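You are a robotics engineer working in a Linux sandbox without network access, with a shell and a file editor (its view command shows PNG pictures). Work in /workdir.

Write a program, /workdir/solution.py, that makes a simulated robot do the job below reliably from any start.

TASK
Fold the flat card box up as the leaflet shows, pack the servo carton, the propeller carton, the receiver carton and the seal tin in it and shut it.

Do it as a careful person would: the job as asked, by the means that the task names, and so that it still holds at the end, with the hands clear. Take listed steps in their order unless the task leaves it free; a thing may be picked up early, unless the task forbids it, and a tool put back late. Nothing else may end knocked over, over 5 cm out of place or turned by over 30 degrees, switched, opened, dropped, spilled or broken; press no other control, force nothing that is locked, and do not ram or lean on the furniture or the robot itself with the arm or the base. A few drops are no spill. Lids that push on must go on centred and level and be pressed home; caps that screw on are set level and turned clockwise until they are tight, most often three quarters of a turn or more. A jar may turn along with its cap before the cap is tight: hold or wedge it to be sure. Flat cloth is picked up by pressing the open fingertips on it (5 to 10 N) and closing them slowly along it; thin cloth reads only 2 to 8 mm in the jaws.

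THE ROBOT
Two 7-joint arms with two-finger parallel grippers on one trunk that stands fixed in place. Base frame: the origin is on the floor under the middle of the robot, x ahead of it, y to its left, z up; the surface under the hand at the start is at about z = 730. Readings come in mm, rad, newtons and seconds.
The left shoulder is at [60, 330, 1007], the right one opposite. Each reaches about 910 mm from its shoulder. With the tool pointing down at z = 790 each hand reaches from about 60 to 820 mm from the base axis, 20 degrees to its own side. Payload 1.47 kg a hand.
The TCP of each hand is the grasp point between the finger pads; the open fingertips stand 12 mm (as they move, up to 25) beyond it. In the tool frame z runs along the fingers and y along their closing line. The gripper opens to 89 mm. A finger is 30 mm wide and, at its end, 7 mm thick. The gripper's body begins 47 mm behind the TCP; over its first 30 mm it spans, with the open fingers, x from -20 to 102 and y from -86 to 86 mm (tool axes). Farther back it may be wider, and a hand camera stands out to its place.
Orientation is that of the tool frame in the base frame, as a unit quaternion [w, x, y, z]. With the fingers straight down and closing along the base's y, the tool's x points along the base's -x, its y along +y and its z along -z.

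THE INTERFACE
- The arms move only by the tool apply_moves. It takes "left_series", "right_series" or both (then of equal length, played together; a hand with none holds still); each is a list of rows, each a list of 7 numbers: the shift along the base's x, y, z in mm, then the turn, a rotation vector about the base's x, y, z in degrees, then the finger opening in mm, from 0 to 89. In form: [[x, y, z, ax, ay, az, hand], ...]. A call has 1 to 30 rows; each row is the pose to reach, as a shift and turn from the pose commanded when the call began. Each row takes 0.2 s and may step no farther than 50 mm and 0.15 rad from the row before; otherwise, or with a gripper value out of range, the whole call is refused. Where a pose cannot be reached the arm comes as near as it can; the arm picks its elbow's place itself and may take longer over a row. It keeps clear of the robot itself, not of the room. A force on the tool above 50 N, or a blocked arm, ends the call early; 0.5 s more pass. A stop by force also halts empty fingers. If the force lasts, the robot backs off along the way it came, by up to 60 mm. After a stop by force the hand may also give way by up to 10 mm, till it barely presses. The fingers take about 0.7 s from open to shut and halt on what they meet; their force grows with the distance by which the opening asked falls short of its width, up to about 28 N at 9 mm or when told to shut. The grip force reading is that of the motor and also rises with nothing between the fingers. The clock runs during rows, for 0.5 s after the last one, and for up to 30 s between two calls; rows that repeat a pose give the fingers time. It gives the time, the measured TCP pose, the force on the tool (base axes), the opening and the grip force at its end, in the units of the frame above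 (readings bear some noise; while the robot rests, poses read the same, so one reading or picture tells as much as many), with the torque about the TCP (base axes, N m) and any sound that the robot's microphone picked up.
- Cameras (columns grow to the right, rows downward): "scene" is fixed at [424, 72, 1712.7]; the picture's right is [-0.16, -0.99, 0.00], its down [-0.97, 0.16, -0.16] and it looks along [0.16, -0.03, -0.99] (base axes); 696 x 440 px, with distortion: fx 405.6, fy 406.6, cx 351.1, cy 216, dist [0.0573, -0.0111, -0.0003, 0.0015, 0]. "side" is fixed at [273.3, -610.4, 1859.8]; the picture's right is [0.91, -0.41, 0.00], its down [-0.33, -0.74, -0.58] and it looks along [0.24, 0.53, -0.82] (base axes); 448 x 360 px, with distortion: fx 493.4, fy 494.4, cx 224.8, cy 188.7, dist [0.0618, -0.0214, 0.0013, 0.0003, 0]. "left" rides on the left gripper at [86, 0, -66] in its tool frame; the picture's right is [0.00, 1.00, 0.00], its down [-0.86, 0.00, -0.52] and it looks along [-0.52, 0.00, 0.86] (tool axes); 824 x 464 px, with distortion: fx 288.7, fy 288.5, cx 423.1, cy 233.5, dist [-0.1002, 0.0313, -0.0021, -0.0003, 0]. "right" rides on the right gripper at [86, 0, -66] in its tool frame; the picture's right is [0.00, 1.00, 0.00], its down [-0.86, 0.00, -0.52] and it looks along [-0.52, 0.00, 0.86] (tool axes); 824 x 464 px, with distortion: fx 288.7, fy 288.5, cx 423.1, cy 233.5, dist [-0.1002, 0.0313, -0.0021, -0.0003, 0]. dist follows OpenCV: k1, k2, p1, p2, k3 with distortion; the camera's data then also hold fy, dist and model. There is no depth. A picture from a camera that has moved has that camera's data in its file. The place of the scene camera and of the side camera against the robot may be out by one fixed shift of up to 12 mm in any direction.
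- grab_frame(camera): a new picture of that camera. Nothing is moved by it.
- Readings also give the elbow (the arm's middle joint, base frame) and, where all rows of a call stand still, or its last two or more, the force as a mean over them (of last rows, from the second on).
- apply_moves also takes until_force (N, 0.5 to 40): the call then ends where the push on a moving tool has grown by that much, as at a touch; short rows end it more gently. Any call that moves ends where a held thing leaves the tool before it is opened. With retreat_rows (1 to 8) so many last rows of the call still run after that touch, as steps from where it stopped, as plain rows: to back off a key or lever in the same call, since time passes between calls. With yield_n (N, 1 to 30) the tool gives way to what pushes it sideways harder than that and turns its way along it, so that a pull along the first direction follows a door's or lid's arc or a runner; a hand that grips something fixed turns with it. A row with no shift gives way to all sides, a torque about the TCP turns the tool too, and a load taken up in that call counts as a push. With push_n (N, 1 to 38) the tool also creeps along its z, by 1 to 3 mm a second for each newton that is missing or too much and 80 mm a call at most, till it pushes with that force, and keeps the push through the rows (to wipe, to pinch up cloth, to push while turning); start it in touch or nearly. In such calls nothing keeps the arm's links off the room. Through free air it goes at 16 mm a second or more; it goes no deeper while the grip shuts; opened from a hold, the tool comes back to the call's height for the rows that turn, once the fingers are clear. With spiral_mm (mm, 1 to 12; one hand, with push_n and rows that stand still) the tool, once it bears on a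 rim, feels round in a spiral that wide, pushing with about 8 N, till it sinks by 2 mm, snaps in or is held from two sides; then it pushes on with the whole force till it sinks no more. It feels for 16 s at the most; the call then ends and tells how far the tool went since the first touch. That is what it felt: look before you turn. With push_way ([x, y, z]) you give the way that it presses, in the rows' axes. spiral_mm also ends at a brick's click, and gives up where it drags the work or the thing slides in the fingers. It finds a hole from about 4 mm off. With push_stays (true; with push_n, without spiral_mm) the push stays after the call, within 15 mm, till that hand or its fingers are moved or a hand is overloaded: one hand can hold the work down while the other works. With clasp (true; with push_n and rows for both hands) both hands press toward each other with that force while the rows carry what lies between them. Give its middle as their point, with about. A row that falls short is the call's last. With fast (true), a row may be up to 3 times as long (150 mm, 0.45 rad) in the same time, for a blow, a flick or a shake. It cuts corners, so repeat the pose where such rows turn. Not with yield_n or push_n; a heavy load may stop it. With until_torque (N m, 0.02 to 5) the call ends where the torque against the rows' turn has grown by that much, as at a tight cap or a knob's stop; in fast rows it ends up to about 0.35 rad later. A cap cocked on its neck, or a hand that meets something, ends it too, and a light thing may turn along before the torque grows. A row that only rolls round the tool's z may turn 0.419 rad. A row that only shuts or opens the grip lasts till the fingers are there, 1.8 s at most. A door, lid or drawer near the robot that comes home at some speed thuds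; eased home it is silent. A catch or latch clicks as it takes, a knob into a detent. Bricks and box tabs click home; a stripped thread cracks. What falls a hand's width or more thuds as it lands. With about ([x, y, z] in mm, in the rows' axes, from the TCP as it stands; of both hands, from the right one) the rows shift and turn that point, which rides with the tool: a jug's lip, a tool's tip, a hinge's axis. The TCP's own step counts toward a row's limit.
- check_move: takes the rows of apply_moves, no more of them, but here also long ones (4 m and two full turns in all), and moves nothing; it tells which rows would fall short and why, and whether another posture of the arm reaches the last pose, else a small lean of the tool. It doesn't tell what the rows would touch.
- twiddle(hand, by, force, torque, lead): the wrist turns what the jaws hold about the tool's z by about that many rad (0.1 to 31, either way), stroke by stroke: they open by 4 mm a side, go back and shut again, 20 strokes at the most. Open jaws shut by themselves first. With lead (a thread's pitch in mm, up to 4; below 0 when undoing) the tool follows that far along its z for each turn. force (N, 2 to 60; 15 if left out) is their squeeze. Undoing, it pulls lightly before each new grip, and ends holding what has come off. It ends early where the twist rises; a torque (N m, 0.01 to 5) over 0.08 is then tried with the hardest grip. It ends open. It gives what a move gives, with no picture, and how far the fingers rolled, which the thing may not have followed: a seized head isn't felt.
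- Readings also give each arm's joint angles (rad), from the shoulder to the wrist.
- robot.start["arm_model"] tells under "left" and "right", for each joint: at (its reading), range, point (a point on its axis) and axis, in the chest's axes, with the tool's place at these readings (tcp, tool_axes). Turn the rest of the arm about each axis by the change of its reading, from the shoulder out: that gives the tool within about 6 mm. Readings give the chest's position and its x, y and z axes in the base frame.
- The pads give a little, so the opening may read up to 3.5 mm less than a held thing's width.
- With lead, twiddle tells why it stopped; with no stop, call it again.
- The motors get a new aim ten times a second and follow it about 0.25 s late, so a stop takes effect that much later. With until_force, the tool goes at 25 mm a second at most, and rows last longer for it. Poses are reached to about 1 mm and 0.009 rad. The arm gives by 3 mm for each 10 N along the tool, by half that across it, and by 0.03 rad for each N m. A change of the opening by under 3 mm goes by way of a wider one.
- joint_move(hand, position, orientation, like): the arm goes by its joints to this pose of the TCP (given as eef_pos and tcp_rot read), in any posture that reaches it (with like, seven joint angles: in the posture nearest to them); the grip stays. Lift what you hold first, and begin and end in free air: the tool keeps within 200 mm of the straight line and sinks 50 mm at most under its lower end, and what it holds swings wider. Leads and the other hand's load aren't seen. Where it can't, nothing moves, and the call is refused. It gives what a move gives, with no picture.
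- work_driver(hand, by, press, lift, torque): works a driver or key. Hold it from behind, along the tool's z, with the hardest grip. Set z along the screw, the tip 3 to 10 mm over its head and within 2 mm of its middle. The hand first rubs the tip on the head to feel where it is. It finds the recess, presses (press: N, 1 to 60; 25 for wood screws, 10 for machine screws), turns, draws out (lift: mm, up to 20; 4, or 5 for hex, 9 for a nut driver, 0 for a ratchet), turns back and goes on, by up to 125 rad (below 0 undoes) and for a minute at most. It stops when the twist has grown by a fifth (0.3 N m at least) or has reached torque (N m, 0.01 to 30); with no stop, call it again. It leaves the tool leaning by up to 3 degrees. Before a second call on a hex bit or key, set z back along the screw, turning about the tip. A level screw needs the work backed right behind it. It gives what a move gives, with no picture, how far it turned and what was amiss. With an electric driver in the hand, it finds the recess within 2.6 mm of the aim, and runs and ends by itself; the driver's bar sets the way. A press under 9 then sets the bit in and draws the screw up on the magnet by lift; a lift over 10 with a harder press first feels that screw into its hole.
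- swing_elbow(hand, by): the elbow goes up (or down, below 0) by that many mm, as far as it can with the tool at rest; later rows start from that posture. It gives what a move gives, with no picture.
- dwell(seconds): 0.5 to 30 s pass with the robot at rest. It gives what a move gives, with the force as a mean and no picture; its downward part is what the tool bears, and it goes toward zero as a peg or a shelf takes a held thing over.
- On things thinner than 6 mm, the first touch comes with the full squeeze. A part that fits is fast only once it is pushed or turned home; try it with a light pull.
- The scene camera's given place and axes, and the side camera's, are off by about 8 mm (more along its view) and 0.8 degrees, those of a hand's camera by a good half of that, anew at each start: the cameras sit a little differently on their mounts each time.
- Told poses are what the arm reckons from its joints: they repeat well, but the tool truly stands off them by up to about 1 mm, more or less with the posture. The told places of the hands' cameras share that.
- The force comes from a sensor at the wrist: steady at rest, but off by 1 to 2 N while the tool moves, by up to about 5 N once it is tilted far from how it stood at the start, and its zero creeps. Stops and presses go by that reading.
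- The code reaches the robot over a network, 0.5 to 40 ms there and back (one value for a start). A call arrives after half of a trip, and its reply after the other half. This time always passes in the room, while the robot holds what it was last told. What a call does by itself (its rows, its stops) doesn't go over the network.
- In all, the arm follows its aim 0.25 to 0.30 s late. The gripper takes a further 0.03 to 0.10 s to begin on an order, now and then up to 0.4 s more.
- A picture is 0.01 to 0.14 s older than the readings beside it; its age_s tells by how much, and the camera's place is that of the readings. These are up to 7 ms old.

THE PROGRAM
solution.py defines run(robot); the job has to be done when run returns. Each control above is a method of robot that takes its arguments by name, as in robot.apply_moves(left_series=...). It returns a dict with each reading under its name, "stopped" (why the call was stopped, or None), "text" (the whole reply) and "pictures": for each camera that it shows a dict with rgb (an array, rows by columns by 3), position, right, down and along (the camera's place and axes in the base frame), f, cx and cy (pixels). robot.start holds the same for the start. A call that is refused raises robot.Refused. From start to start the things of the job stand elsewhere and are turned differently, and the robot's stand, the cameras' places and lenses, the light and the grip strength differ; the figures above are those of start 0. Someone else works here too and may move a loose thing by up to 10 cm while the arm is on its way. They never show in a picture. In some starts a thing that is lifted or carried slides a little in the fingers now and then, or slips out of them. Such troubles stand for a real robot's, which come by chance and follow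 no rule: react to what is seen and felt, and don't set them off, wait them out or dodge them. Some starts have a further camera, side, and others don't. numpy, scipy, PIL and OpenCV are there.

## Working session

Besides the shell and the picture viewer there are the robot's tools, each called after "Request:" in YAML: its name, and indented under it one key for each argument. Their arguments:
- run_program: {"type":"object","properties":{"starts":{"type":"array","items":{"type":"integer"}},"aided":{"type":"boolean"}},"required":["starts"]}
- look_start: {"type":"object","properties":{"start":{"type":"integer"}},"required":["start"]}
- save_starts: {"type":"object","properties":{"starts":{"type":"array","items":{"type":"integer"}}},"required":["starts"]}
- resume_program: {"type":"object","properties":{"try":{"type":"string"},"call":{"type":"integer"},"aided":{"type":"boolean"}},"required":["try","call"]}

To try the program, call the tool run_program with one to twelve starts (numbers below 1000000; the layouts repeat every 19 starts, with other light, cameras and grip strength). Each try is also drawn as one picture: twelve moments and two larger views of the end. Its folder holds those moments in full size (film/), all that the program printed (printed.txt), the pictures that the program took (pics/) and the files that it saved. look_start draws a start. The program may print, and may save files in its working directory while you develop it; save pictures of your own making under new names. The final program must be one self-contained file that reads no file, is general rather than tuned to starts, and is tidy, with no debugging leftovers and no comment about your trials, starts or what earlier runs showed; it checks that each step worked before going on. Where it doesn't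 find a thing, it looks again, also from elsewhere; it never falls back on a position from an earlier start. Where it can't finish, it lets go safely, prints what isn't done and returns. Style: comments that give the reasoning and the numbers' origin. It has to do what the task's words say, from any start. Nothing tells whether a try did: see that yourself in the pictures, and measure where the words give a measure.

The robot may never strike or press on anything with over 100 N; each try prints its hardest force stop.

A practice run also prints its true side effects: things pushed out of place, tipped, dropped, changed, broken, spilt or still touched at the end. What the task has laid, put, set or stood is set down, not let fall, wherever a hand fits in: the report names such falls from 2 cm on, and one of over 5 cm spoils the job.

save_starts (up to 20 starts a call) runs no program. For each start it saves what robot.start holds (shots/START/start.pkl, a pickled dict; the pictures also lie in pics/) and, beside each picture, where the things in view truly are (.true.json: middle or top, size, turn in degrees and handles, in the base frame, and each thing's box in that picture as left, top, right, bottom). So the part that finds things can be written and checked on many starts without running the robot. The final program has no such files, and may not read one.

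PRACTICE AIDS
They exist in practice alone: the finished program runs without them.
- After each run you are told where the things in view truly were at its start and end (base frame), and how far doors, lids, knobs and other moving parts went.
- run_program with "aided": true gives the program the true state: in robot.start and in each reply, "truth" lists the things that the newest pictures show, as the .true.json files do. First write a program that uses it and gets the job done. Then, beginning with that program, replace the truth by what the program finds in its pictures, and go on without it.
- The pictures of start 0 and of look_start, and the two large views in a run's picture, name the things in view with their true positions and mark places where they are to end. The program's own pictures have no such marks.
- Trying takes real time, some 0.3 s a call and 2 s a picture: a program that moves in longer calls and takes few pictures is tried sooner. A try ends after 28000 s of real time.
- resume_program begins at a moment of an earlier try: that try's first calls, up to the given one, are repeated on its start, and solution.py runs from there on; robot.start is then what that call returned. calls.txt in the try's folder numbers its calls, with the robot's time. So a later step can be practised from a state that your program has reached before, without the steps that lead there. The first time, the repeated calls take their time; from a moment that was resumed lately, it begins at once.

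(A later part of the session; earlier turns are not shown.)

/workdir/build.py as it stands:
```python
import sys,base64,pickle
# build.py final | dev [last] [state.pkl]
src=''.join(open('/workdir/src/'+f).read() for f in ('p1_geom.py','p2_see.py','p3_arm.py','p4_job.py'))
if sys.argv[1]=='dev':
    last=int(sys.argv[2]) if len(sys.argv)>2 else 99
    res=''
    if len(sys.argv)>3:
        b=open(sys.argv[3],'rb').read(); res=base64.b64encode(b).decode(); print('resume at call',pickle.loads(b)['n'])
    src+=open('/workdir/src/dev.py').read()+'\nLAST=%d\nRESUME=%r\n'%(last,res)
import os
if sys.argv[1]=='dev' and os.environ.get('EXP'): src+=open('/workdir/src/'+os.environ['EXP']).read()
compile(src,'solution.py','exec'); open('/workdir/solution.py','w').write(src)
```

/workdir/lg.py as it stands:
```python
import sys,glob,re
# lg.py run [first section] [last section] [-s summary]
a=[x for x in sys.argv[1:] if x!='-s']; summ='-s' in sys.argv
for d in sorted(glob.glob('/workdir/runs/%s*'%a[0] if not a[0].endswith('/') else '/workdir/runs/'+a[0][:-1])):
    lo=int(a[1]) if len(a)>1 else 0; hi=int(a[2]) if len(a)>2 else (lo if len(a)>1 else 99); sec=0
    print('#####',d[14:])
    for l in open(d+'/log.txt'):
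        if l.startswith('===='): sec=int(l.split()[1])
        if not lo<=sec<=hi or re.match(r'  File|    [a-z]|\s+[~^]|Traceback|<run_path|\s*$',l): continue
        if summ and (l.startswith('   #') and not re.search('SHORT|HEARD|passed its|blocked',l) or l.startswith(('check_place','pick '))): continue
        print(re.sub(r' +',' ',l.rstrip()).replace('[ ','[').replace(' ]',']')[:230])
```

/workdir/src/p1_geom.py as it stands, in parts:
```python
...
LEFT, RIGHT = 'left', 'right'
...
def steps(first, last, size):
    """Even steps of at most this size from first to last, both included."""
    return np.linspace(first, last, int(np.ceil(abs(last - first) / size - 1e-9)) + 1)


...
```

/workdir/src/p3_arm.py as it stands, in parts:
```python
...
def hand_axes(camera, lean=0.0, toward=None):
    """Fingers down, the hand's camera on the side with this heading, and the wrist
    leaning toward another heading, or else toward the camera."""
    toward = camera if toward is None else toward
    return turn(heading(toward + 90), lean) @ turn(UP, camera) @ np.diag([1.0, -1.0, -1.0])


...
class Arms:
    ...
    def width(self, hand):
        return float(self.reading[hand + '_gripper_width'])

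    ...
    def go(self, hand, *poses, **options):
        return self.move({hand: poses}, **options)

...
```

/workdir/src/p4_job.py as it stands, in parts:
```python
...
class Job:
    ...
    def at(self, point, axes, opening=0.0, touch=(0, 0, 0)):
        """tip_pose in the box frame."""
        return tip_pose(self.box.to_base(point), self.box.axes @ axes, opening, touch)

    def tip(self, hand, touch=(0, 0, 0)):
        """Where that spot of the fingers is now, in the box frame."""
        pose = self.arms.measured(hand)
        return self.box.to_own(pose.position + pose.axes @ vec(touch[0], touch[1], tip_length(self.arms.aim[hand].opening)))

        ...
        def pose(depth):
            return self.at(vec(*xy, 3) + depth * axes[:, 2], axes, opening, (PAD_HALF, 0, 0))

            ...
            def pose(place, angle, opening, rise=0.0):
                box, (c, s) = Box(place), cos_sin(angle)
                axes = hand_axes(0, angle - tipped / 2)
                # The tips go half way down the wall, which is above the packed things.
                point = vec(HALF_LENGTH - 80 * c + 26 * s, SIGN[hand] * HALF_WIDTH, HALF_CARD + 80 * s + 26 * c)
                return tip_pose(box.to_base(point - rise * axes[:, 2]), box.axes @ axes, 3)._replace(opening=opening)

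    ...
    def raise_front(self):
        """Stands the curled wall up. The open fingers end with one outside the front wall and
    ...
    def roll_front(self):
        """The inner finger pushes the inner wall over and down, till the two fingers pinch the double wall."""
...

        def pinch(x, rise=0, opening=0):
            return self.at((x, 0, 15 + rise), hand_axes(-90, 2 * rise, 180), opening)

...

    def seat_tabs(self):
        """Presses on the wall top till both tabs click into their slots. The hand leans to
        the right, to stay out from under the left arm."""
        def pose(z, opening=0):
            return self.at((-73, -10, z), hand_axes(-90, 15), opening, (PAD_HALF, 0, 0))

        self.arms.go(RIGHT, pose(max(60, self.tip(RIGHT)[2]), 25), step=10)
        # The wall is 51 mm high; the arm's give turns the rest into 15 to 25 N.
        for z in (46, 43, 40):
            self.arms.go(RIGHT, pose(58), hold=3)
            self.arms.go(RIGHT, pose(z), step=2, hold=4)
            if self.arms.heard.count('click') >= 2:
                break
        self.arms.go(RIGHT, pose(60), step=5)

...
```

```bash
cd /workdir; python3 lg.py 039_start25/ 4 4 | head -60; python3 lg.py 039_start28/ 4 4 | head -110
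```

```text
##### 039_start25
==== 4 folding the front wall call 135 t=324 real 389
 #136 329s pin:905 L[47.9 0.4 74.8] w70 F[-0.3 -0.3 0.1]
check_place #137 q1.00 [460.8 163.4 0.6] err [-1.2 -1.6 -0.4]
 #138 330s pin:907 L[32.4 0.2 11.8] w70 F[-0.4 -0.2 0.]
 #139 332s pin:908 L[31.2 -0.5 6.1] w71 F[-3.7 2. 13.2]
 #140 333s pin:909 L[31.2 -1.1 5.9] w73 F[-7.2 3.2 22.1] || (462,164,1)
check_place #141 q0.91 [461. 163. 0.7] err [-1. -1. -0.3]
 #142 338s feel_table:953 R[-202.6 13.9 7.9] w45 F[0.4 0.1 0.] || (463,164,1)
 #143 340s feel_table:954 R[-202. 14.7 -1.7] w45 F[-0. -0.1 0.4]
 #144 341s feel_table:959 R[-201.9 14.8 -1.6] w45 F[0.2 -0.1 -0.1]
 #145 344s curl_front:1094 R[-193.2 14.8 -1.7] w45 F[-3.8 -0.8 1.1] || (464,164,1)
 #146 345s curl_front:1098 R[-192.6 15.3 -1.6] w45 F[-5.1 -1. 1.8]
 #147 347s curl_front:1099 R[-188.5 15. 23.9] w46 F[-5.1 0.6 0.4] || (465,164,1) FW=8 WT=6 IW=6
 #148 349s curl_front:1100 R[-188.1 16.2 17.6] w45 F[-3.6 -0.6 1.5]
 #149 350s curl_front:1101 R[-188. 13.5 17.6] w45 F[-8.9 -1. 2.2] || (466,164,1) FW=7 WT=7 IW=7
 #150 355s curl_front:1103 R[-139. 12.3 73.] w45 F[-2.4 -0.2 3.] || (467,163,1) FW=34 WT=35 IW=14
 #151 358s curl_front:1103 R[-102.1 11.5 77.2] w45 F[-1.6 -0.1 3.2] || FW=69 WT=29 IW=7
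 #152 361s curl_front:1104 R[-214.8 13.2 81.8] w45 F[0.8 -0.3 0.9] || FW=32 WT=16 IW=1
 #153 362s raise_front:1113 R[-214.6 13.6 100.3] w45 F[0.8 -0.6 0.8]
 #154 366s raise_front:1113 R[-220.4 0.1 109.7] w45 F[0.1 0. 0.1]
check_place #155 q0.84 [464.3 160.9 0.3] err [-2.7 -2.1 -0.7]
 #156 368s raise_front:1123 R[-220.7 0.9 30.1] w45 F[0.2 0.1 0.5]
 #157 374s raise_front:1124 R[-103.8 0.3 77.2] w45 F[-1.7 0.4 1.4] || FW=76 WT=25 IW=5
 #158 376s raise_front:1124 R[-62.6 0.2 62.5] w46 F[-1.9 1. 3.8] || FW=92 LFE=102 RFE=102 WT=42 IW=11
 #159 380s roll_front:1138 R[-61.7 -0.4 17.6] w30 F[-1.1 -1.3 4.6] || LS=88 RS=88 FW=90 LFE=91 RFE=91 WT=71 IW=77
 #160 382s roll_front:1139 R[-65. -0.3 16.4] w25 F[2.7 0.6 1.4] || FW=88 LFE=89 RFE=89 WT=70 IW=86 STOP stopped in row 4 (right hand): the held thing left the tool; the commanded pose is now the measured one
 #161 383s roll_front:1139 R[-69.2 -0.6 14.2] w22 F[3.4 -0.1 1.4] || FW=89 LFE=90 RFE=90 IW=95
 #162 385s roll_front:1143 R[-71.6 -1. 13.3] w10 F[9.5 2.1 0.3] || FW=90 IW=110
 #163 386s roll_front:1146 R[-71.7 -1.1 13.3] w9 F[4.4 -0.2 1.6] || (466,163,1) WT=69 IW=111
 #164 388s roll_front:1147 R[-71. -1.4 13.2] w15 F[3. 0.5 0.2] || WT=66 IW=108
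 #165 389s roll_front:1148 R[-71. -1. 14.] w25 F[2.2 0.1 1.1] || FW=89 WT=64 IW=101
 #166 391s seat_tabs:1156 R[-74.9 4.9 62.7] w25 F[0.6 -0.2 0.9] || FW=50 LFE=87 RFE=86 WT=39 IW=62
 #167 392s seat_tabs:1159 R[-77.1 4.3 62.] w12 F[-3.6 -3.6 6.5] || FW=44 WT=41 IW=61
 #168 395s seat_tabs:1160 R[-78.9 4.4 50.5] w12 F[-5.9 -4.1 8.] || (467,163,1) FW=33 WT=57 IW=64
 #169 396s seat_tabs:1159 R[-76.8 4.4 61.5] w9 F[-2.8 -2.2 5.1] || FW=41 WT=47 IW=59
 #170 399s seat_tabs:1160 R[-77.4 4.6 49.3] w8 F[-4.9 -4.6 9.3] || RS=89 FW=32 LFE=88 WT=55 IW=71
 #171 401s seat_tabs:1159 R[-74.3 4.4 61.6] w0 F[1. -0.3 1.4] || LS=89 RS=88 FW=37 LFE=87 WT=44 IW=72
 #172 404s seat_tabs:1160 R[-73.3 4.9 51.] w0 F[-2.1 -5.5 14.6] || LS=90 RS=91 FW=32 LFE=90 RFE=89 WT=47 IW=82
 #173 405s seat_tabs:1163 R[-74.2 4.5 62.7] w0 F[0.8 -0.5 1.] || LS=89 RS=88 FW=37 LFE=87 RFE=86 WT=43 IW=70
 #174 406s release:915 R[-75. 4.7 83.] w0 F[1.2 -0.5 1.] || FW=40 WT=39 IW=62 STOP stopped in row 1 (right hand): the held thing left the tool; the commanded pose is now the measured one
 #175 407s release:915 R[-73. 5. 86.4] w0 F[0.7 -0.2 1.]
 #176 408s withdraw:882 L[31. 2.1 12.8] w70 F[-0.3 -0.2 1.4] || (466,163,1) STOP stopped in row 4 (left hand): the held thing left the tool; the commanded pose is now the measured one
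 #177 410s withdraw:882 L[48.9 2.1 81.2] w70 F[-0.7 -0.2 0.]
 #178 411s look:660 L[48.6 2.4 199.2] w70 F[-0.4 0.3 -0.3] R[-72.8 5.1 198.9] w0 F[1.1 -0.3 0.2]
 #179 416s look:660 L[-1.7 150.7 198.1] w87 F[-0.2 0. 0.1] R[0.4 -148.8 199.7] w89 F[0.4 -0. 0.2]
look #181 q0.98 [463.8 162.5 0.5] err [-2.2 -0.5 -0.5] FW=37 WT=61 IW=39 LS=89 LFE=89 LBE=86 RS=89 RFE=89 RBE=88
 truth (466,163,1) t0 LS=89 RS=88 FW=40 LBE=88 LFE=87 RFE=86 RBE=92 WT=39 IW=62
 #182 421s pin:905 L[49.1 0.2 74.8] w71 F[-0.4 0. -0.5]
check_place #183 q0.92 [463.3 161.6 0.7] err [-2.7 -1.4 -0.3]
 #184 423s pin:907 L[31.6 -0.3 12.] w71 F[-0.4 0.1 -0.1]
 #185 425s pin:908 L[30.3 -0.4 6.1] w71 F[-3.2 1.3 12.6]
 #186 426s pin:909 L[30.2 -1.1 5.7] w73 F[-7.4 2.4 22.8]
check_place #187 q0.84 [463.4 161.6 0.7] err [-2.6 -1.4 -0.3]
 #188 429s raise_front:1113 R[-221.7 -0.2 109.8] w46 F[0.3 0. -0.2]
check_place #189 q0.88 [461.9 160.2 0.2] err [-4.1 -2.8 -0.8]
 #190 431s raise_front:1123 R[-124.3 -0.1 106.8] w46 F[-0.2 0.5 -0.2]
 #191 436s raise_front:1124 R[-81.5 0.2 49.9] w46 F[-0.8 0.2 0.6] || (467,163,1) FW=53 WT=40 IW=65
 #192 438s raise_front:1124 R[-56.8 -0.4 54.1] w46 F[-1.7 0.5 -0.3] || FW=82 LFE=89 RFE=89 WT=39 IW=62
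 #193 442s roll_front:1138 R[-62.6 0. 15.7] w30 F[2.4 0.1 1.] || RS=89 FW=87 WT=55 IW=99
##### 039_start28
==== 4 folding the front wall call 126 t=302 real 351
 #127 308s pin:905 L[48. 0.3 74.2] w70 F[0.4 0.2 -0.2]
check_place #128 q1.00 [458.8 56.2 -0.1] err [-0.2 -0.8 -0.1]
 #129 309s pin:907 L[32.5 -0.6 12.4] w70 F[0.7 -0.2 -0.1]
 #130 311s pin:908 L[30.6 -1.2 6.1] w72 F[-1.5 1.8 10.6]
 #131 312s pin:909 L[30.8 -2.1 5.7] w73 F[-6.7 3.9 22.2] || (460,57,0)
check_place #132 q0.90 [459.5 55.8 -0.] err [-0.5 -1.2 -0.]
 #133 317s feel_table:953 R[-203.1 14.5 7.9] w45 F[-0.2 -0.1 0.] || (461,56,0)
 #134 319s feel_table:954 R[-202.3 13.9 0.4] w45 F[-0.3 -0.2 0.6]
 #135 320s feel_table:959 R[-201.1 13.8 0.6] w45 F[-0.2 -0.2 0.2]
 #136 322s curl_front:1094 R[-192.8 14.5 0.5] w45 F[-5.3 -0.6 1.9] || (462,56,0)
 #137 323s curl_front:1098 R[-191.5 14.7 0.4] w46 F[-6.8 0.2 2.] || (462,56,-1)
 #138 326s curl_front:1099 R[-187.2 14.7 26.] w46 F[-5.7 0.2 0.3] || (463,56,-1) FW=8 WT=7 IW=6
 #139 327s curl_front:1100 R[-186.7 15.4 19.6] w46 F[-4.8 1.1 -0.6] || (463,55,-1)
 #140 329s curl_front:1101 R[-186.6 12.9 18.7] w45 F[-10.7 -0.9 1.2] || (465,55,-1) FW=6 WT=8 IW=7
 #141 334s curl_front:1103 R[-137.1 11.4 71.8] w45 F[-3.2 0.7 0.8] || (466,55,-1) FW=29 WT=43 IW=14
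 #142 337s curl_front:1103 R[-101.4 11.2 76.4] w45 F[-2.6 0.7 1.1] || FW=44 WT=70 IW=12
 #143 340s curl_front:1104 R[-214.1 13. 81.2] w45 F[-0.3 0.5 -0.8] || FW=18 WT=33 IW=1
 #144 340s raise_front:1113 R[-214.3 13.7 100.2] w45 F[0.3 0.4 -0.8]
 #145 344s raise_front:1113 R[-220.3 0.2 109.4] w45 F[-0.1 -0. -0.1]
check_place #146 q0.90 [463. 55.7 -0.6] err [-3. 0.7 0.4]
 #147 347s raise_front:1123 R[-220.7 -0.5 30.6] w45 F[-0.2 -0.1 0.4]
 #148 352s raise_front:1124 R[-104.2 -0.4 77.4] w45 F[-1.7 -0.1 0.1] || FW=52 WT=60 IW=7
 #149 354s raise_front:1124 R[-63. -0.2 62.3] w46 F[-0.3 -1.2 2.8] || LS=80 RS=80 FW=78 LFE=91 RFE=92 WT=68 IW=10
 #150 358s roll_front:1138 R[-61.4 0.5 18.2] w29 F[1.9 0.4 3.9] || LS=91 RS=92 FW=90 LFE=92 WT=98 IW=49
 #151 360s roll_front:1139 R[-65.3 -1.1 16.5] w23 F[6. 1. 0.4] || FW=89 LFE=90 RFE=90 IW=61
 #152 362s roll_front:1143 R[-66.7 -1.5 16.7] w21 F[12.4 1.1 0.1] || (464,54,-1) WT=93 IW=68
 #153 363s roll_front:1143 R[-68.8 -1.8 17.2] w18 F[11.7 1.1 -0.2] || (463,54,-1) RS=91 WT=84 IW=80
 #154 364s roll_front:1143 R[-70.4 -1.6 17.6] w15 F[10.5 -0.3 -1.] || WT=76 IW=94
 #155 366s roll_front:1143 R[-71.6 -1.8 17.8] w13 F[9.1 0.4 -1.5] || WT=71 IW=103
 #156 367s roll_front:1143 R[-72. -1.7 17.9] w13 F[10.8 2. -3.3] || WT=70 IW=104
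 #157 368s roll_front:1143 R[-72.4 -2.2 18.2] w14 F[12.7 1.4 -4.5] || (462,53,-1) IW=103
 #158 370s roll_front:1143 R[-72.9 -2.9 18.4] w15 F[13.1 2. -5.9] || (461,53,-1) WT=69 IW=102
 #159 371s roll_front:1143 R[-72.6 -3. 19.] w16 F[14.2 1.2 -6.3] || (460,53,-1) WT=68 IW=101
 #160 373s roll_front:1146 R[-73.7 -2.4 18.2] w12 F[-3.1 -5.4 8.1] || (461,53,-1) LS=90 RS=89 FW=90 WT=70 IW=104
 #161 374s roll_front:1147 R[-73.1 -2.5 18.4] w14 F[0. -0.1 -0.1] || IW=106
 #162 376s roll_front:1148 R[-73.7 -2.5 18.1] w25 F[-0.2 -0.1 0.]
 #163 378s seat_tabs:1156 R[-73.8 4.2 64.5] w25 F[-0. 0.9 -0.8]
 #164 379s seat_tabs:1159 R[-73.2 4.6 62.8] w0 F[0.2 0.7 -0.9]
 #165 381s seat_tabs:1160 R[-72.6 4.5 56.4] w0 F[-3. -3.2 10.6]
 #166 383s seat_tabs:1159 R[-72.8 4.3 62.8] w0 F[0.1 0.5 -0.8]
 #167 386s seat_tabs:1160 R[-72.1 4. 56.5] w0 F[-4.5 -5.2 16.6] || RS=88
 #168 387s seat_tabs:1159 R[-72.9 3.9 62.6] w0 F[-0.2 0.6 -0.9] || LS=89
 #169 390s seat_tabs:1160 R[-71.1 3.9 56.3] w0 F[-5.2 -6.4 21.5] || WT=69 IW=107
 #170 392s seat_tabs:1163 R[-73.2 4.2 64.8] w0 F[0.1 0.5 -1.] || WT=70 IW=106
 #171 392s release:915 R[-73.8 3.3 87.3] w0 F[-0. 0.2 -0.7]
 #172 393s withdraw:882 L[30.6 0.9 13.1] w70 F[0.4 0. 0.4] || (461,54,-1) STOP stopped in row 4 (left hand): the held thing left the tool; the commanded pose is now the measured one
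 #173 395s withdraw:882 L[46.1 -2.5 80.3] w70 F[0.3 0.1 0.]
 #174 396s look:660 L[46. -2.3 199.3] w70 F[0.5 0.5 0.2] R[-72.4 4. 201.8] w0 F[0.3 0.7 -1.]
 #175 400s look:660 L[-2. 150.6 197.8] w89 F[0.5 -0. -0.1] R[0.9 -150.1 201.3] w89 F[-0.3 -0. 0.]
look #177 q1.00 [461.5 54.6 -0.7] err [0.5 0.6 0.3] FW=88 WT=90 IW=90 LS=91 LFE=90 LBE=90 RS=89 RFE=90 RBE=87
 truth (461,54,-1) t0 LS=89 RS=88 FW=90 LBE=89 LFE=90 RFE=90 RBE=89 WT=70 IW=106
 #178 406s pin:905 L[48.5 0. 74.4] w70 F[0.3 0.4 0.1]
check_place #179 q1.00 [461.3 53.4 -0.5] err [0.3 -0.6 0.5]
 #180 407s pin:907 L[32.2 0.3 11.6] w70 F[0.5 0.4 0.1]
 #181 409s pin:908 L[30.6 -0.4 6.4] w72 F[-2.1 2. 10.8]
 #182 410s pin:909 L[30.9 -1.4 5.7] w73 F[-6.9 4. 22.]
check_place #183 q0.91 [461.7 53.3 -0.5] err [0.7 -0.7 0.5]
 #184 414s seat_tabs:1156 R[-74.1 4.1 205.4] w25 F[0.5 0.7 -0.5] || (462,54,-1) IW=105
 #185 416s seat_tabs:1159 R[-73.7 4.4 61.7] w0 F[0.3 0.5 -0.8]
 #186 419s seat_tabs:1160 R[-72.8 4.6 56.1] w0 F[-3.1 -3.2 11.9] || (463,53,-1)
 #187 420s seat_tabs:1159 R[-74. 3.9 61.5] w0 F[0.2 0.6 -0.7]
 #188 423s seat_tabs:1160 R[-72.5 4.8 56.1] w0 F[-4.4 -4.3 17.]
 #189 424s seat_tabs:1159 R[-73.9 4.3 61.5] w0 F[0.1 0.6 -0.6]
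 #190 428s seat_tabs:1160 R[-72. 4.8 55.7] w0 F[-4.7 -6.3 22.8] || RFE=91 WT=69 IW=106
 #191 429s seat_tabs:1163 R[-73.9 4.3 63.3] w0 F[-0. 0.8 -0.8] || LS=88 FW=52 LFE=88 RFE=88 WT=54 IW=63
 #192 430s release:915 R[-74.3 4.3 86.2] w0 F[-0.3 1.1 -0.8]
 #193 431s withdraw:882 L[37.1 0.2 19.2] w72 F[0.8 0.9 1.4] || (463,54,-1) LFE=87 STOP stopped in row 4 (left hand): the held thing left the tool; the commanded pose is now the measured one
 #194 432s withdraw:882 L[50.4 -2.4 80.5] w70 F[0.4 0.5 -0.3]
 #195 433s look:660 L[49.7 -2.5 198.] w70 F[0.2 0.6 -0.4] R[-73.8 3.6 199.9] w0 F[0.5 0.9 -0.7]
 #196 438s look:660 L[-1.9 150. 198.2] w89 F[0.2 0.2 -0.1] R[-1.4 -150. 199.] w88 F[-0. 0.1 0.1]
look #198 q1.00 [463.2 53.9 -0.7] err [0.2 -0.1 0.3] FW=49 WT=58 IW=57 LS=90 LFE=90 LBE=90 RS=88 RFE=90 RBE=87
 truth (463,54,-1) t0 LS=88 RS=88 FW=52 LBE=89 LFE=87 RFE=88 RBE=89 WT=54 IW=63
 #199 443s pin:905 L[48.6 -0.2 74.9] w70 F[0.4 0.6 0.2]
check_place #200 q0.98 [462.9 53.2 -0.6] err [-0.1 -0.8 0.4]
 #201 444s pin:907 L[32.1 0. 11.1] w70 F[0.1 0.8 0.1]
 #202 446s pin:908 L[31.2 -0.4 6.] w71 F[-1.7 2.2 11.]
 #203 448s pin:909 L[31.4 -1.7 5.4] w74 F[-6.4 4.3 23.4] || (463,53,-1)
check_place #204 q0.90 [463.2 52.9 -0.6] err [0.2 -0.1 0.4]
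 #205 451s raise_front:1113 R[-220.5 0.1 109.3] w45 F[0.2 0.4 -0.] || (464,53,-1)
check_place #206 q0.94 [462.8 53.6 -0.7] err [-1.2 0.6 0.3]
 #207 453s raise_front:1123 R[-124.8 -0.4 106.4] w45 F[0.3 -0.6 -0.5]
 #208 458s raise_front:1124 R[-68.6 -0.4 53.8] w46 F[-0.1 -0.5 -1.1] || FW=73 LFE=88
 #209 459s raise_front:1124 R[-56.6 -0.3 53.6] w46 F[-1. -1. -1.3] || FW=87 LFE=89 RFE=89
 #210 463s roll_front:1138 R[-63. -0.7 16.2] w29 F[0.2 0.5 1.5] || (465,53,-1) FW=88 WT=71 IW=81
 #211 464s roll_front:1139 R[-69. -0.7 16.1] w22 F[3.3 0.1 -0.8] || FW=89 LFE=90 RFE=90 WT=72 IW=94
 #212 466s roll_front:1143 R[-71.3 -0.4 15.7] w9 F[8.9 0.7 -0.1] || FW=90 WT=70 IW=110
 #213 467s roll_front:1146 R[-71.4 -0.5 15.7] w9 F[4.1 -0.2 0.3] || WT=71
 #214 469s roll_front:1147 R[-71.7 -0.4 15.8] w14 F[0.6 0.3 -0.1] || WT=73 IW=106
 #215 471s roll_front:1148 R[-71.9 -0.4 16.] w24 F[0. 0.3 -0.1] || WT=74 IW=105
 #216 472s seat_tabs:1156 R[-73.1 4. 64.6] w24 F[0.2 0.6 -0.2]
 #217 474s seat_tabs:1159 R[-72.8 4.5 62.5] w0 F[0.3 0.6 -0.5] || (465,52,-1) IW=104
 #218 476s seat_tabs:1160 R[-72.4 4.7 55.1] w0 F[-1.5 -1.3 8.2] || LS=89 RS=89 WT=81 IW=98 HEARD click, click
 #219 478s seat_tabs:1163 R[-73. 4.3 64.4] w0 F[0.5 0.6 -0.5]
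 #220 478s release:915 R[-73.2 3.8 87.] w0 F[0.4 0.8 -0.9]
 #221 479s withdraw:882 L[36.3 -0.7 18.1] w70 F[0.4 0.4 0.9] || (465,53,-1) STOP stopped in row 4 (left hand): the held thing left the tool; the commanded pose is now the measured one
 #222 481s withdraw:882 L[50.8 -2.6 81.2] w70 F[-0. 0.5 0.]
 #223 482s look:660 L[51. -2.1 199.8] w70 F[0.3 0.4 0.1] R[-72.9 3.8 201.5] w0 F[0.5 0.8 -1.]
 #224 486s look:660 L[-1. 150. 198.3] w88 F[0.1 0.1 -0.1] R[0.4 -151. 200.4] w89 F[-0.1 0.2 0.2]
look #226 q1.00 [465.2 52.8 -0.8] err [0.2 -0.2 0.2] FW=88 WT=90 IW=90 LS=91 LFE=90 LBE=90 RS=90 RFE=90 RBE=87
 truth (465,53,-1) t0 LS=89 RS=89 FW=90 LBE=89 LFE=90 RFE=90 RBE=89 WT=81 IW=98
```

```bash
cd /workdir; for r in 19 20 21 22 23 24 30 32 34; do python3 lg.py 039_start$r/ 4 4 | grep -E "#####|roll_front|seat_tabs|raise_front:1124|curl_front:110[34]" | sed -E 's/^ #[0-9]+ [0-9]+s //; s/STOP.*//; s/(LS|RS|LFE|RFE)=[0-9]+ ?//g; s/\([0-9,-]+\) ?//' ; done | cut -c1-110 | head -150
```

```text
##### 039_start19
curl_front:1103 R[-137.8 12.6 71.9] w44 F[-2.6 1.5 1.] || FW=29 WT=42 IW=14
curl_front:1103 R[-101.8 12.3 76.9] w44 F[-2.2 1.4 1.7] || FW=44 WT=68 IW=12
curl_front:1104 R[-214.6 13.9 80.7] w44 F[0.3 0.8 -0.4] || FW=18 WT=33 IW=1
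raise_front:1124 R[-104.1 -0.1 76.4] w44 F[-1.5 1. 0.2] || FW=55 WT=57 IW=6
raise_front:1124 R[-63.1 -0.2 61.1] w45 F[-0.2 0.4 2.6] || FW=80 WT=66 IW=10
roll_front:1138 R[-60.2 -1.3 16.5] w30 F[1.6 1.5 3.2] || FW=90 WT=97 IW=49 
roll_front:1138 R[-61.5 -1.5 16.] w30 F[4.2 -0.8 1.] || WT=98 IW=51
roll_front:1139 R[-65.4 -0.9 15.4] w23 F[9.4 1.6 -1.5] || FW=89 WT=97 IW=62
roll_front:1143 R[-70.1 -1.2 17.3] w14 F[9.8 1.2 0.5] || WT=72 IW=100
roll_front:1143 R[-71.8 -1.1 17.4] w10 F[10.8 1.6 -0.3] || FW=90 WT=70 IW=109
roll_front:1146 R[-72.3 -1.1 17.2] w10 F[2.5 -2.5 3.4] || WT=72 IW=108
roll_front:1147 R[-72.6 -1.1 17.4] w14 F[0.7 1. -0.] || WT=77 IW=102
roll_front:1148 R[-72.4 -1.3 16.9] w25 F[0.3 0.8 -0.1]
seat_tabs:1156 R[-74.5 5.3 64.5] w25 F[0.3 0.8 -0.4] || WT=78
seat_tabs:1159 R[-75.3 4.8 62.5] w0 F[0.4 0.8 -0.1] || IW=101
seat_tabs:1160 R[-73.7 5.3 54.8] w0 F[-1. -1.4 7.2] || WT=81 IW=98 HEARD click, click
seat_tabs:1163 R[-75.3 5.4 65.2] w0 F[0.5 0.7 -0.2]
##### 039_start20
curl_front:1103 R[-138. 12.2 72.9] w45 F[-2.4 0. 1.6] || FW=30 WT=42 IW=14
curl_front:1103 R[-102.4 12.1 77.] w44 F[-1.8 0.8 1.9] || FW=44 WT=67 IW=12
curl_front:1104 R[-215. 13.4 81.5] w45 F[0.8 -0.1 0.1] || FW=18 WT=32 IW=1
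raise_front:1124 R[-104.4 0.6 76.7] w45 F[-1. 0.7 0.1] || FW=55 WT=55 IW=6
raise_front:1124 R[-63.4 0.3 62.2] w45 F[-0. -0.9 2.3] || FW=80 WT=64 IW=10
roll_front:1138 R[-60.2 -0.7 17.7] w30 F[2.5 -1. 3.3] || FW=90 WT=98 IW=47
roll_front:1139 R[-64.4 -0.7 16.2] w22 F[2.3 1.1 0.2] || FW=89 WT=97 IW=60 
roll_front:1139 R[-65.6 -0.6 15.8] w23 F[7.8 1.8 0.1] || RBE=91 IW=62
roll_front:1143 R[-67.6 -1.2 16.9] w18 F[12. 2.2 0.6] || WT=83 IW=82
roll_front:1143 R[-71.8 -1.4 17.6] w10 F[9.9 1.6 0.8] || FW=90 WT=70 IW=110
roll_front:1146 R[-71.9 -1.4 17.5] w10 F[0.7 -3.6 6.6] || WT=72 IW=108
roll_front:1147 R[-72.3 -1.5 17.6] w14 F[0.7 0.2 -0.3] || WT=77 IW=102
roll_front:1148 R[-72.1 -1.5 17.1] w25 F[0.3 0.2 -0.4] || WT=78 IW=101
seat_tabs:1156 R[-73.7 4.5 63.9] w25 F[0.7 0.4 -0.1]
seat_tabs:1159 R[-73.5 4.4 61.6] w0 F[0.7 0.4 -0.2] || 
seat_tabs:1160 R[-72.5 4.4 54.3] w0 F[-1.1 -1.8 7.7] || WT=81 IW=98 HEARD click, click
seat_tabs:1163 R[-73.5 4.9 63.7] w0 F[0.8 0.4 -0.3] || WT=82 IW=97
##### 039_start21
curl_front:1103 R[-138.7 12. 71.6] w45 F[-2.4 1. 0.9] || FW=30 WT=43 IW=14
curl_front:1103 R[-102.8 11.6 76.7] w45 F[-2.1 0.2 1.6] || FW=46 WT=68 IW=12
curl_front:1104 R[-214.1 13.9 81.2] w45 F[0.1 -0.3 0.1] || FW=19 WT=32 IW=1
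raise_front:1124 R[-103.7 0.5 76.8] w45 F[-1. -0. 0.] || FW=59 WT=54 IW=6
raise_front:1124 R[-62.4 0.4 61.4] w46 F[0. -1.5 2.4] || FW=84 WT=63 IW=10
roll_front:1138 R[-61.6 1.6 17.9] w30 F[-0. -0.6 5.3] || FW=91 WT=98 IW=46
roll_front:1139 R[-65.7 0.6 16.1] w23 F[2.1 1. -0.2] || FW=90 IW=58 
roll_front:1139 R[-66.9 0.1 16.4] w23 F[5.9 0.7 -0.1] || IW=60
roll_front:1143 R[-68.4 -0.4 17.] w20 F[10.8 0.7 0.6] || FW=89 WT=88 IW=74
roll_front:1143 R[-70.1 -0.4 17.6] w18 F[10.3 0.5 0.2] || WT=82 IW=83
roll_front:1143 R[-73.2 -0.3 18.2] w11 F[8.2 0.1 0.3] || FW=90 WT=70 IW=106
roll_front:1143 R[-73.2 -0.3 18.1] w12 F[10. 0.4 -1.2] || IW=107
roll_front:1143 R[-73. -0.4 18.2] w13 F[11.2 1.6 -2.4] || WT=69 IW=106
roll_front:1143 R[-73.4 -0.9 18.3] w14 F[12.8 2.4 -4.9] || FW=89 WT=68
roll_front:1143 R[-73.6 -1.4 18.5] w14 F[12.7 1.3 -5.9] || WT=66
roll_front:1143 R[-73.5 -1.5 18.8] w15 F[13.5 2.2 -6.2] || WT=64 IW=105
roll_front:1146 R[-75.8 -1.1 17.8] w9 F[-7.2 -8. 11.7] || FW=90 WT=70 IW=110
roll_front:1147 R[-75. -1.5 17.8] w14 F[0.1 -0.5 -0.8] || WT=75 IW=104
roll_front:1148 R[-75.5 -1.4 17.7] w25 F[0.2 -0.2 -0.7] || WT=76 IW=103
seat_tabs:1156 R[-73. 4.3 64.2] w25 F[0.5 -0.2 -1.1]
seat_tabs:1159 R[-72.7 4.3 62.] w0 F[0.5 -0.4 -0.8]
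seat_tabs:1160 R[-71.4 4.6 54.8] w0 F[-0.8 -2.7 7.3] || WT=81 IW=98 HEARD click, click
seat_tabs:1163 R[-73.3 4.1 64.2] w0 F[0.7 -0.5 -0.4]
##### 039_start22
curl_front:1103 R[-137.8 11.6 72.2] w45 F[-3.3 -0.3 0.8] || FW=29 WT=42 IW=14
curl_front:1103 R[-101.6 11.5 76.4] w45 F[-3.1 -0.7 1.2] || FW=44 WT=70 IW=12
curl_front:1104 R[-214.8 13.1 81.3] w45 F[-0.1 0. -0.9] || FW=18 WT=33 IW=1
raise_front:1124 R[-104.5 0.6 77.2] w45 F[-1.1 -0.3 -0.5] || FW=54 WT=58 IW=6
raise_front:1124 R[-63.5 0.2 62.] w45 F[-0.2 1.1 1.7] || FW=79 WT=66 IW=10
roll_front:1138 R[-61.5 0.9 18.9] w30 F[0.7 -0.4 5.9] || FW=90 WT=98 IW=46 
roll_front:1138 R[-62. 0.8 17.3] w29 F[1.5 -0.3 3.5] || IW=48
roll_front:1139 R[-67. -0.5 16.1] w24 F[5.6 -0.1 1.1] || FW=89 WT=97 IW=61
roll_front:1143 R[-68.6 -0.8 17.] w18 F[9.6 0.6 0.6] || WT=85 IW=80
roll_front:1143 R[-70.1 -0.7 17.] w16 F[10.3 0.9 -0.3] || WT=79 IW=88
roll_front:1143 R[-72.6 -0.9 17.6] w12 F[9.1 1. -1.2] || FW=90 WT=70 IW=106
roll_front:1143 R[-72.6 -1. 17.5] w12 F[10.7 1.6 -2.9] || IW=107
roll_front:1143 R[-72.7 -1.1 17.6] w13 F[11.4 1.8 -4.4] || WT=69 IW=106
roll_front:1143 R[-73.5 -1.8 17.8] w14 F[12.8 1.6 -5.7] || FW=89 WT=68
roll_front:1143 R[-73.4 -1.8 18.2] w14 F[12.4 1.2 -5.5] || WT=66
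roll_front:1143 R[-73.9 -2.7 18.5] w16 F[13.8 2.2 -7.2] || WT=64
roll_front:1146 R[-75.7 -2.2 17.4] w11 F[-5.7 -6.3 10.] || FW=90 WT=69 IW=107
roll_front:1147 R[-75.6 -1.8 17.6] w14 F[0. 0.1 -0.3] || WT=75 IW=104
roll_front:1148 R[-75.5 -2. 17.2] w25 F[0.2 -0.2 -0.2] || WT=76 IW=103
seat_tabs:1156 R[-72.7 4. 64.6] w25 F[-1. -0.1 -0.5]
seat_tabs:1159 R[-73.1 4. 62.3] w0 F[-0.7 -0.3 -0.6]
seat_tabs:1160 R[-70.9 4.8 54.4] w0 F[-0.2 -0.3 5.9] || WT=81 IW=98 HEARD click, click
seat_tabs:1163 R[-73.1 3.7 64.] w0 F[-0.8 -0.3 -0.5]
##### 039_start23
curl_front:1103 R[-137.3 12.1 72.2] w45 F[-2.9 -0. 1.7] || FW=29 WT=43 IW=14
curl_front:1103 R[-102.2 11.8 77.] w45 F[-2.2 0.7 1.8] || FW=43 WT=68 IW=12
curl_front:1104 R[-215. 13.5 81.6] w45 F[0.5 0.5 0.1] || FW=18 WT=32 IW=1
raise_front:1124 R[-104.5 -0.1 76.9] w45 F[-1.5 -0.2 0.6] || FW=56 WT=55 IW=6
raise_front:1124 R[-62.7 0.1 62.] w45 F[-0.6 0.1 2.9] || FW=82 WT=64 IW=10
roll_front:1138 R[-61.7 0.9 19.3] w29 F[0.7 0.9 4.8] || FW=89 WT=98 IW=48
roll_front:1139 R[-65.3 -0.6 17.1] w22 F[1.6 1.9 0.4] || WT=97 IW=60 
roll_front:1139 R[-66. -0.6 16.9] w22 F[5.7 1.4 1.6] || IW=61
roll_front:1143 R[-67.3 -1. 17.4] w19 F[10.3 2.1 3.1] || WT=86 IW=79
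roll_front:1143 R[-68.5 -0.8 17.8] w17 F[9.8 1.7 2.1] || WT=80 IW=88
roll_front:1143 R[-71.3 -1. 18.1] w11 F[8.3 1.6 1.4] || FW=90 WT=70 IW=107
roll_front:1143 R[-71.5 -1.1 18.3] w12 F[11.7 4.2 -0.5] || WT=69 IW=108
roll_front:1143 R[-71.3 -1.3 18.4] w12 F[13. 4.3 -2.4] || WT=68 IW=107
roll_front:1143 R[-71.8 -1.7 18.5] w14 F[12.8 4.8 -3.2] || FW=89 WT=67 IW=106
roll_front:1143 R[-71.5 -1.7 18.9] w14 F[12.8 3.1 -2.5] || WT=65
roll_front:1143 R[-72. -2.3 19.1] w16 F[13.2 3.8 -4.7] || WT=64
roll_front:1146 R[-74.7 -1.9 18.3] w9 F[-3.8 -7.4 10.9] || FW=90 WT=71 IW=109
roll_front:1147 R[-75. -2. 18.6] w14 F[0.3 0.7 0.3] || WT=75 IW=104
roll_front:1148 R[-74.8 -2.1 18.2] w25 F[0.1 0.5 0.3] || WT=76 IW=103
seat_tabs:1156 R[-72.5 5. 62.7] w25 F[0.3 0.6 0.1]
seat_tabs:1159 R[-73. 4.6 61.7] w0 F[0.3 0.7 0.2]
seat_tabs:1160 R[-71.1 5. 54.9] w0 F[-0.9 -2.4 8.8] || WT=81 IW=98 HEARD click, click
seat_tabs:1163 R[-73. 4.1 63.3] w0 F[0.2 0.6 0.2]
##### 039_start24
curl_front:1103 R[-135. 12.1 73.4] w45 F[-1.9 -0.1 0.7] || FW=30 WT=45 IW=14
curl_front:1103 R[-102.1 11.7 76.5] w45 F[-2.3 0.3 1.3] || FW=44 WT=70 IW=12
curl_front:1104 R[-213.6 13.1 81.4] w45 F[0.7 0.2 -0.1] || FW=18 WT=34 IW=1
raise_front:1124 R[-105. 0.9 77.4] w45 F[-1.4 1.1 0.1] || FW=55 WT=57 IW=6
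raise_front:1124 R[-63.4 0.4 62.4] w45 F[-0.4 -0.5 3.] || FW=80 WT=66 IW=10
roll_front:1138 R[-61.4 -0.7 16.4] w30 F[2.5 -0. 2.1] || FW=90 WT=98 IW=50
roll_front:1139 R[-66.3 -0.7 15.5] w23 F[6.7 1.3 -0.8] || FW=89 WT=97 IW=62
roll_front:1143 R[-72.4 -0.7 17.8] w10 F[6.7 -0.9 3.6] || FW=90 WT=71 IW=109
roll_front:1146 R[-72.4 -0.7 17.8] w9 F[1.6 -2.8 6.3]
roll_front:1147 R[-72.7 -0.7 17.8] w14 F[0.7 0.2 -0.1] || WT=76 IW=103
roll_front:1148 R[-72.4 -0.6 17.4] w25 F[0.4 -0. -0.] || WT=77 IW=102
seat_tabs:1156 R[-73.4 4.6 64.2] w25 F[0.6 -0.3 -0.3]
seat_tabs:1159 R[-73.8 4.4 62.3] w0 F[0.4 0.1 -0.1]
seat_tabs:1160 R[-72.2 5. 55.7] w0 F[-0.5 -3.3 8.6] || WT=81 IW=98 HEARD click, click
seat_tabs:1163 R[-73.5 4.1 64.1] w0 F[0.4 0.3 -0.5]
##### 039_start30
curl_front:1103 R[-139.6 11.9 73.] w45 F[-3.2 1.5 1.8] || FW=32 WT=38 IW=14
curl_front:1103 R[-103.8 11.8 77.4] w45 F[-2.6 1.2 2.4] || FW=47 WT=63 IW=12
curl_front:1104 R[-214.3 13.7 82.1] w45 F[0.1 0.9 0.1] || FW=20 WT=30 IW=1
raise_front:1124 R[-103.9 0.5 76.5] w45 F[-1. 0.7 1.2] || FW=58 WT=53 IW=7
raise_front:1124 R[-63.4 0.7 61.8] w46 F[0.1 0.7 3.1] || FW=84 WT=61 IW=10
roll_front:1138 R[-60.9 0.8 21.3] w30 F[0. 0.4 8.] || FW=90 WT=97 IW=44 
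roll_front:1138 R[-61.6 0.8 17.2] w30 F[1.5 1.5 0.7] || FW=89 IW=49 
roll_front:1138 R[-62. 0.6 17.2] w30 F[3.4 2.6 1.9] || WT=98 IW=50
roll_front:1139 R[-66. -0.3 15.4] w23 F[6.2 1. 1.] || WT=97 IW=61
roll_front:1143 R[-67.5 -0.6 16.2] w18 F[10.9 3.7 0.7] || WT=84 IW=81
roll_front:1143 R[-71.8 -1.1 17.1] w10 F[7.8 1.8 1.7] || FW=90 WT=70 IW=109
roll_front:1146 R[-72.3 -1.1 16.9] w10 F[1. -3.4 7.3] || WT=72 IW=108
roll_front:1147 R[-72.6 -1.1 17.] w14 F[0.9 0.6 0.4] || WT=77 IW=102
roll_front:1148 R[-72.4 -0.9 16.6] w25 F[0.3 0.4 0.2]
seat_tabs:1156 R[-73.4 4.3 63.8] w25 F[-0.4 0.9 0.1] || WT=78
seat_tabs:1159 R[-72.9 4.7 62.2] w0 F[0. 0.9 0.1] || IW=101
seat_tabs:1160 R[-72.7 5.1 55.3] w0 F[-0.9 -1.1 6.5] || WT=81 IW=98 HEARD click, click
seat_tabs:1163 R[-72.6 4.9 63.9] w0 F[-0.1 0.9 0.4]
##### 039_start32
curl_front:1103 R[-138.7 11.4 72.4] w45 F[-2.8 1.3 0.8] || FW=29 WT=44 IW=14
curl_front:1103 R[-102.2 11.3 77.4] w45 F[-2.4 0.4 1.9] || FW=45 WT=68 IW=12
curl_front:1104 R[-214.6 13. 81.4] w45 F[0.3 -0.1 0.] || FW=19 WT=33 IW=1
raise_front:1124 R[-104.1 0. 76.4] w45 F[-1.4 -1. 0.5] || FW=57 WT=55 IW=6
raise_front:1124 R[-63.1 0.2 61.4] w46 F[-0.6 -1.5 2.8] || FW=82 WT=65 IW=10
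roll_front:1138 R[-59.8 1.3 22.2] w33 F[-1.2 0. 6.6] || FW=90 WT=97 IW=40 
```

```bash
cd /workdir; python3 - <<'E'
p='src/p4_job.py'; s=open(p).read()
a=s.index("        def pinch(x, rise=0, opening=0):"); b=s.index("    def seat_tabs")
s=s[:a]+'''        def pinch(x, z, opening=0):
            return self.at((x, 0, z), hand_axes(-90), opening)

        self.arms.go(RIGHT, *(pose(bend) for bend in steps(90, 150, 10)), step=3, hold=2)
        self.arms.go(RIGHT, pinch(-70, 15, 22), step=3, hold=1)
        # The tabs drag on the floor before they reach their slots. A pull toward the robot
        # adds to the grip, and each new grip, low down, takes them a little farther.
        self.arms.go(RIGHT, pinch(-76, 15), step=3, hold=3)
        for _ in range(6):
            if self.arms.width(RIGHT) < 10.5:   # the double wall is 9.7 mm thick
                break
            self.arms.go(RIGHT, pinch(-72, 9, self.arms.width(RIGHT) + 2), hold=2)
            self.arms.go(RIGHT, pinch(-77, 9), hold=3)
        # Pushing down while the grip eases drags the inner wall along, into the slots.
        z = self.tip(RIGHT)[2]
        self.arms.go(RIGHT, pinch(-73, z - 11), step=3, hold=1)
        for opening in (3.3, 6.6, 14, 25):
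            self.arms.go(RIGHT, pinch(-73, z - 11, opening), hold=2)

'''+s[b:]
open(p,'w').write(s)
E
cat > src/exp1.py <<'E'
def exp(self):
    self.box.angles['wall top']=30; self.box.angles['front wall']=20
    self.raise_front(); self.roll_front(); self.seat_tabs()
STEPS=list(STEPS); STEPS[4]=(exp,'exp')
E
EXP=exp1.py python3 build.py dev 5 runs/039_start28/state4.pkl; ls runs/039_start28 | head -20; sed -n 140,150p runs/039_start28/calls.txt | cut -c1-150
```

```text
resume at call 126
calls.txt
film
film.png
log.txt
pics
printed.txt
solution.py
state1.pkl
state2.pkl
state3.pkl
state4.pkl
state5.pkl
state6.pkl
state7.pkl
state8.pkl
140 328.9 s apply_moves
141 333.8 s apply_moves
142 336.7 s apply_moves
143 339.6 s apply_moves
144 340.4 s apply_moves
145 344.5 s apply_moves
146 344.5 s grab_frame
147 346.9 s apply_moves
148 351.8 s apply_moves
149 354.1 s apply_moves
150 358.5 s apply_moves
```

Request:
resume_program:
  try: "039_start28"
  call: 145
  aided: true

```text
start 28: the program ran to its end; ended at 364 s after 9 calls; force stops 1, the hardest at 52 N; side effects: none; picture: runs/040_start28/film.png
truly, at the start (base frame, mm): flat card box middle [506.0, 57.0, 731.0], turned -116.0 degrees; servo carton middle [453.0, -274.0, 740.0], turned 111.0 degrees; flat card box inside top [507.0, 57.0, 733.0], turned -116.0 degrees; propeller carton middle [515.0, -193.0, 739.0], turned 39.0 degrees; receiver carton middle [349.0, -206.0, 739.0], turned -68.0 degrees; seal tin middle [704.0, -228.0, 739.0], turned -36.0 degrees; flat card box front wall middle [415.0, 101.0, 731.0], turned to -0.0 degrees (shut 90.0, open 0.0); flat card box right side middle [458.0, -40.0, 731.0], turned to 0.0 degrees (shut 90.0, open 0.0); flat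 card box wall top middle [390.0, 113.0, 731.0], turned to -0.0 degrees (shut 90.0, open 0.0); flat card box right front ear middle [366.0, 5.0, 731.0], turned to -0.0 degrees (shut 90.0, open 0.0); flat card box inner wall middle [366.0, 125.0, 731.0], turned to 0.0 degrees (shut 90.0, open 0.0); flat card box back wall middle [596.0, 13.0, 731.0], turned to -0.0 degrees (shut 90.0, open 0.0); flat card box left side middle [553.0, 155.0, 731.0], turned to 0.0 degrees (shut 90.0, open 0.0); flat card box right back ear middle [549.0, -84.0, 731.0], turned to 0.0 degrees (shut 90.0, open 0.0); flat card box left front ear middle [461.0, 199.0, 731.0], turned to -0.0 degrees (shut 90.0, open 0.0); flat card box left back ear middle [643.0, 111.0, 731.0], turned to 0.0 degrees (shut 90.0, open 0.0)
truly, at the end (base frame, mm): flat card box middle [477.0, 55.0, 732.0], turned -91.0 degrees; servo carton middle [453.0, -274.0, 740.0], turned 111.0 degrees; flat card box inside top [479.0, 55.0, 733.0], turned -91.0 degrees; propeller carton middle [515.0, -193.0, 739.0], turned 39.0 degrees; receiver carton middle [349.0, -206.0, 739.0], turned -68.0 degrees; seal tin middle [704.0, -228.0, 739.0], turned -36.0 degrees; flat card box inner wall middle [382.0, 56.0, 795.0], turned to 35.7 degrees (shut 90.0, open 0.0); flat card box right back ear middle [551.0, -5.0, 758.0], turned to 88.6 degrees (shut 90.0, open 0.0); flat card box left back ear middle [551.0, 113.0, 758.0], turned to 89.2 degrees (shut 90.0, open 0.0); flat card box wall top middle [370.0, 56.0, 772.0], turned to 36.9 degrees (shut 90.0, open 0.0); flat card box back wall middle [578.0, 54.0, 732.0], turned to -0.0 degrees (shut 90.0, open 0.0); flat card box right side middle [477.0, -31.0, 756.0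], turned to 85.4 degrees (shut 90.0, open 0.0); flat card box left side middle [478.0, 141.0, 756.0], turned to 85.4 degrees (shut 90.0, open 0.0); flat card box front wall middle [385.0, 56.0, 750.0], turned to 49.9 degrees (shut 90.0, open 0.0); flat card box left front ear middle [403.0, 112.0, 758.0], turned to 87.5 degrees (shut 90.0, open 0.0); flat card box right front ear middle [403.0, -1.0, 758.0], turned to 89.2 degrees (shut 90.0, open 0.0)
truly, parts that move: flat card box front wall turns from 90 (shut) to 0 (open) degrees: -0 at the start, -0 to 90.9 on the way, 49.9 at the end; flat card box right side turns from 90 (shut) to 0 (open) degrees: 0 at the start, 0 to 146.4 on the way, 85.4 at the end; flat card box wall top turns from 90 (shut) to 0 (open) degrees: -0 at the start, -0 to 69.5 on the way, 36.9 at the end; flat card box right front ear turns from 90 (shut) to 0 (open) degrees: -0 at the start, -27.9 to 152.6 on the way, 89.2 at the end; flat card box inner wall turns from 90 (shut) to 0 (open) degrees: 0 at the start, 0 to 52.6 on the way, 35.7 at the end; flat card box back wall turns from 90 (shut) to 0 (open) degrees: -0 at the start, -0 to 0.2 on the way, -0 at the end; flat card box left side turns from 90 (shut) to 0 (open) degrees: 0 at the start, 0 to 147 on the way, 85.4 at the end; flat card box right back ear turns from 90 (shut) to 0 (open) degrees: 0 at the start, -27.9 to 151.2 on the way, 88.6 at the end
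Stopped in exp : stopped in row 17 (right hand): the force on the tool passed its limit at 52 N (the readings are from after the stop) (hand on the other arm); the commanded pose is now the measured one
end calls 135 t=364 real 23 (477,55,-1) t0 LS=85 RS=85 FW=50 LBE=89 LFE=88 RFE=89 RBE=89 WT=37 IW=36
```

```bash
cd /workdir; python3 lg.py 040_start28/ | head -30
```

```text
##### 040_start28
 #127 346s dwell || (466,55,-1) t0 LS=79 RS=79 FW=18 LBE=89 LFE=87 RFE=89 RBE=89 WT=33 IW=1
==== 4 exp call 127 t=346 real 1
 #128 347s raise_front:1113 R[-220.9 -0.1 109.6] w45 F[0.2 -0. 0.3]
check_place #129 q0.90 [463.4 55.4 -0.6] err [-2.6 0.4 0.4]
 #130 349s raise_front:1123 R[-221. -0. 30.1] w45 F[0.2 0. 0.3]
 #131 354s raise_front:1124 R[-104. 0.5 77.] w45 F[-1.3 -0.3 0.4] || FW=52 WT=60 IW=7
 #132 356s raise_front:1124 R[-62.8 0.1 62.1] w46 F[-0.5 -1.7 2.6] || LS=80 RS=80 FW=78 LFE=91 RFE=92 WT=69 IW=10
 #133 360s roll_front:1138 R[-61.2 1.7 45.7] w42 F[-5.5 -2.1 9.1] || (467,55,-1) LS=85 RS=85 FW=91 LFE=96 RFE=96 WT=56 IW=51 STOP stopped in row 17 (right hand): the force on the tool passed its limit at 52 N (the readings are fro
Stopped in exp : stopped in row 17 (right hand): the force on the tool passed its limit at 52 N (the readings are from after the stop) (hand on the other arm); the commanded pose is now the measured one
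 #134 362s withdraw:882 L[53. -0.6 82.7] w74 F[0.3 0. 0.] || (472,56,-1) LFE=95 RFE=95 WT=59 IW=53
 #135 364s withdraw:882 R[-66.6 1.2 120.4] w29 F[-0.1 -0.3 -0.2] || (477,55,-1) FW=50 LFE=88 RFE=89 WT=37 IW=36
end calls 135 t=364 real 23 (477,55,-1) t0 LS=85 RS=85 FW=50 LBE=89 LFE=88 RFE=89 RBE=89 WT=37 IW=36
```

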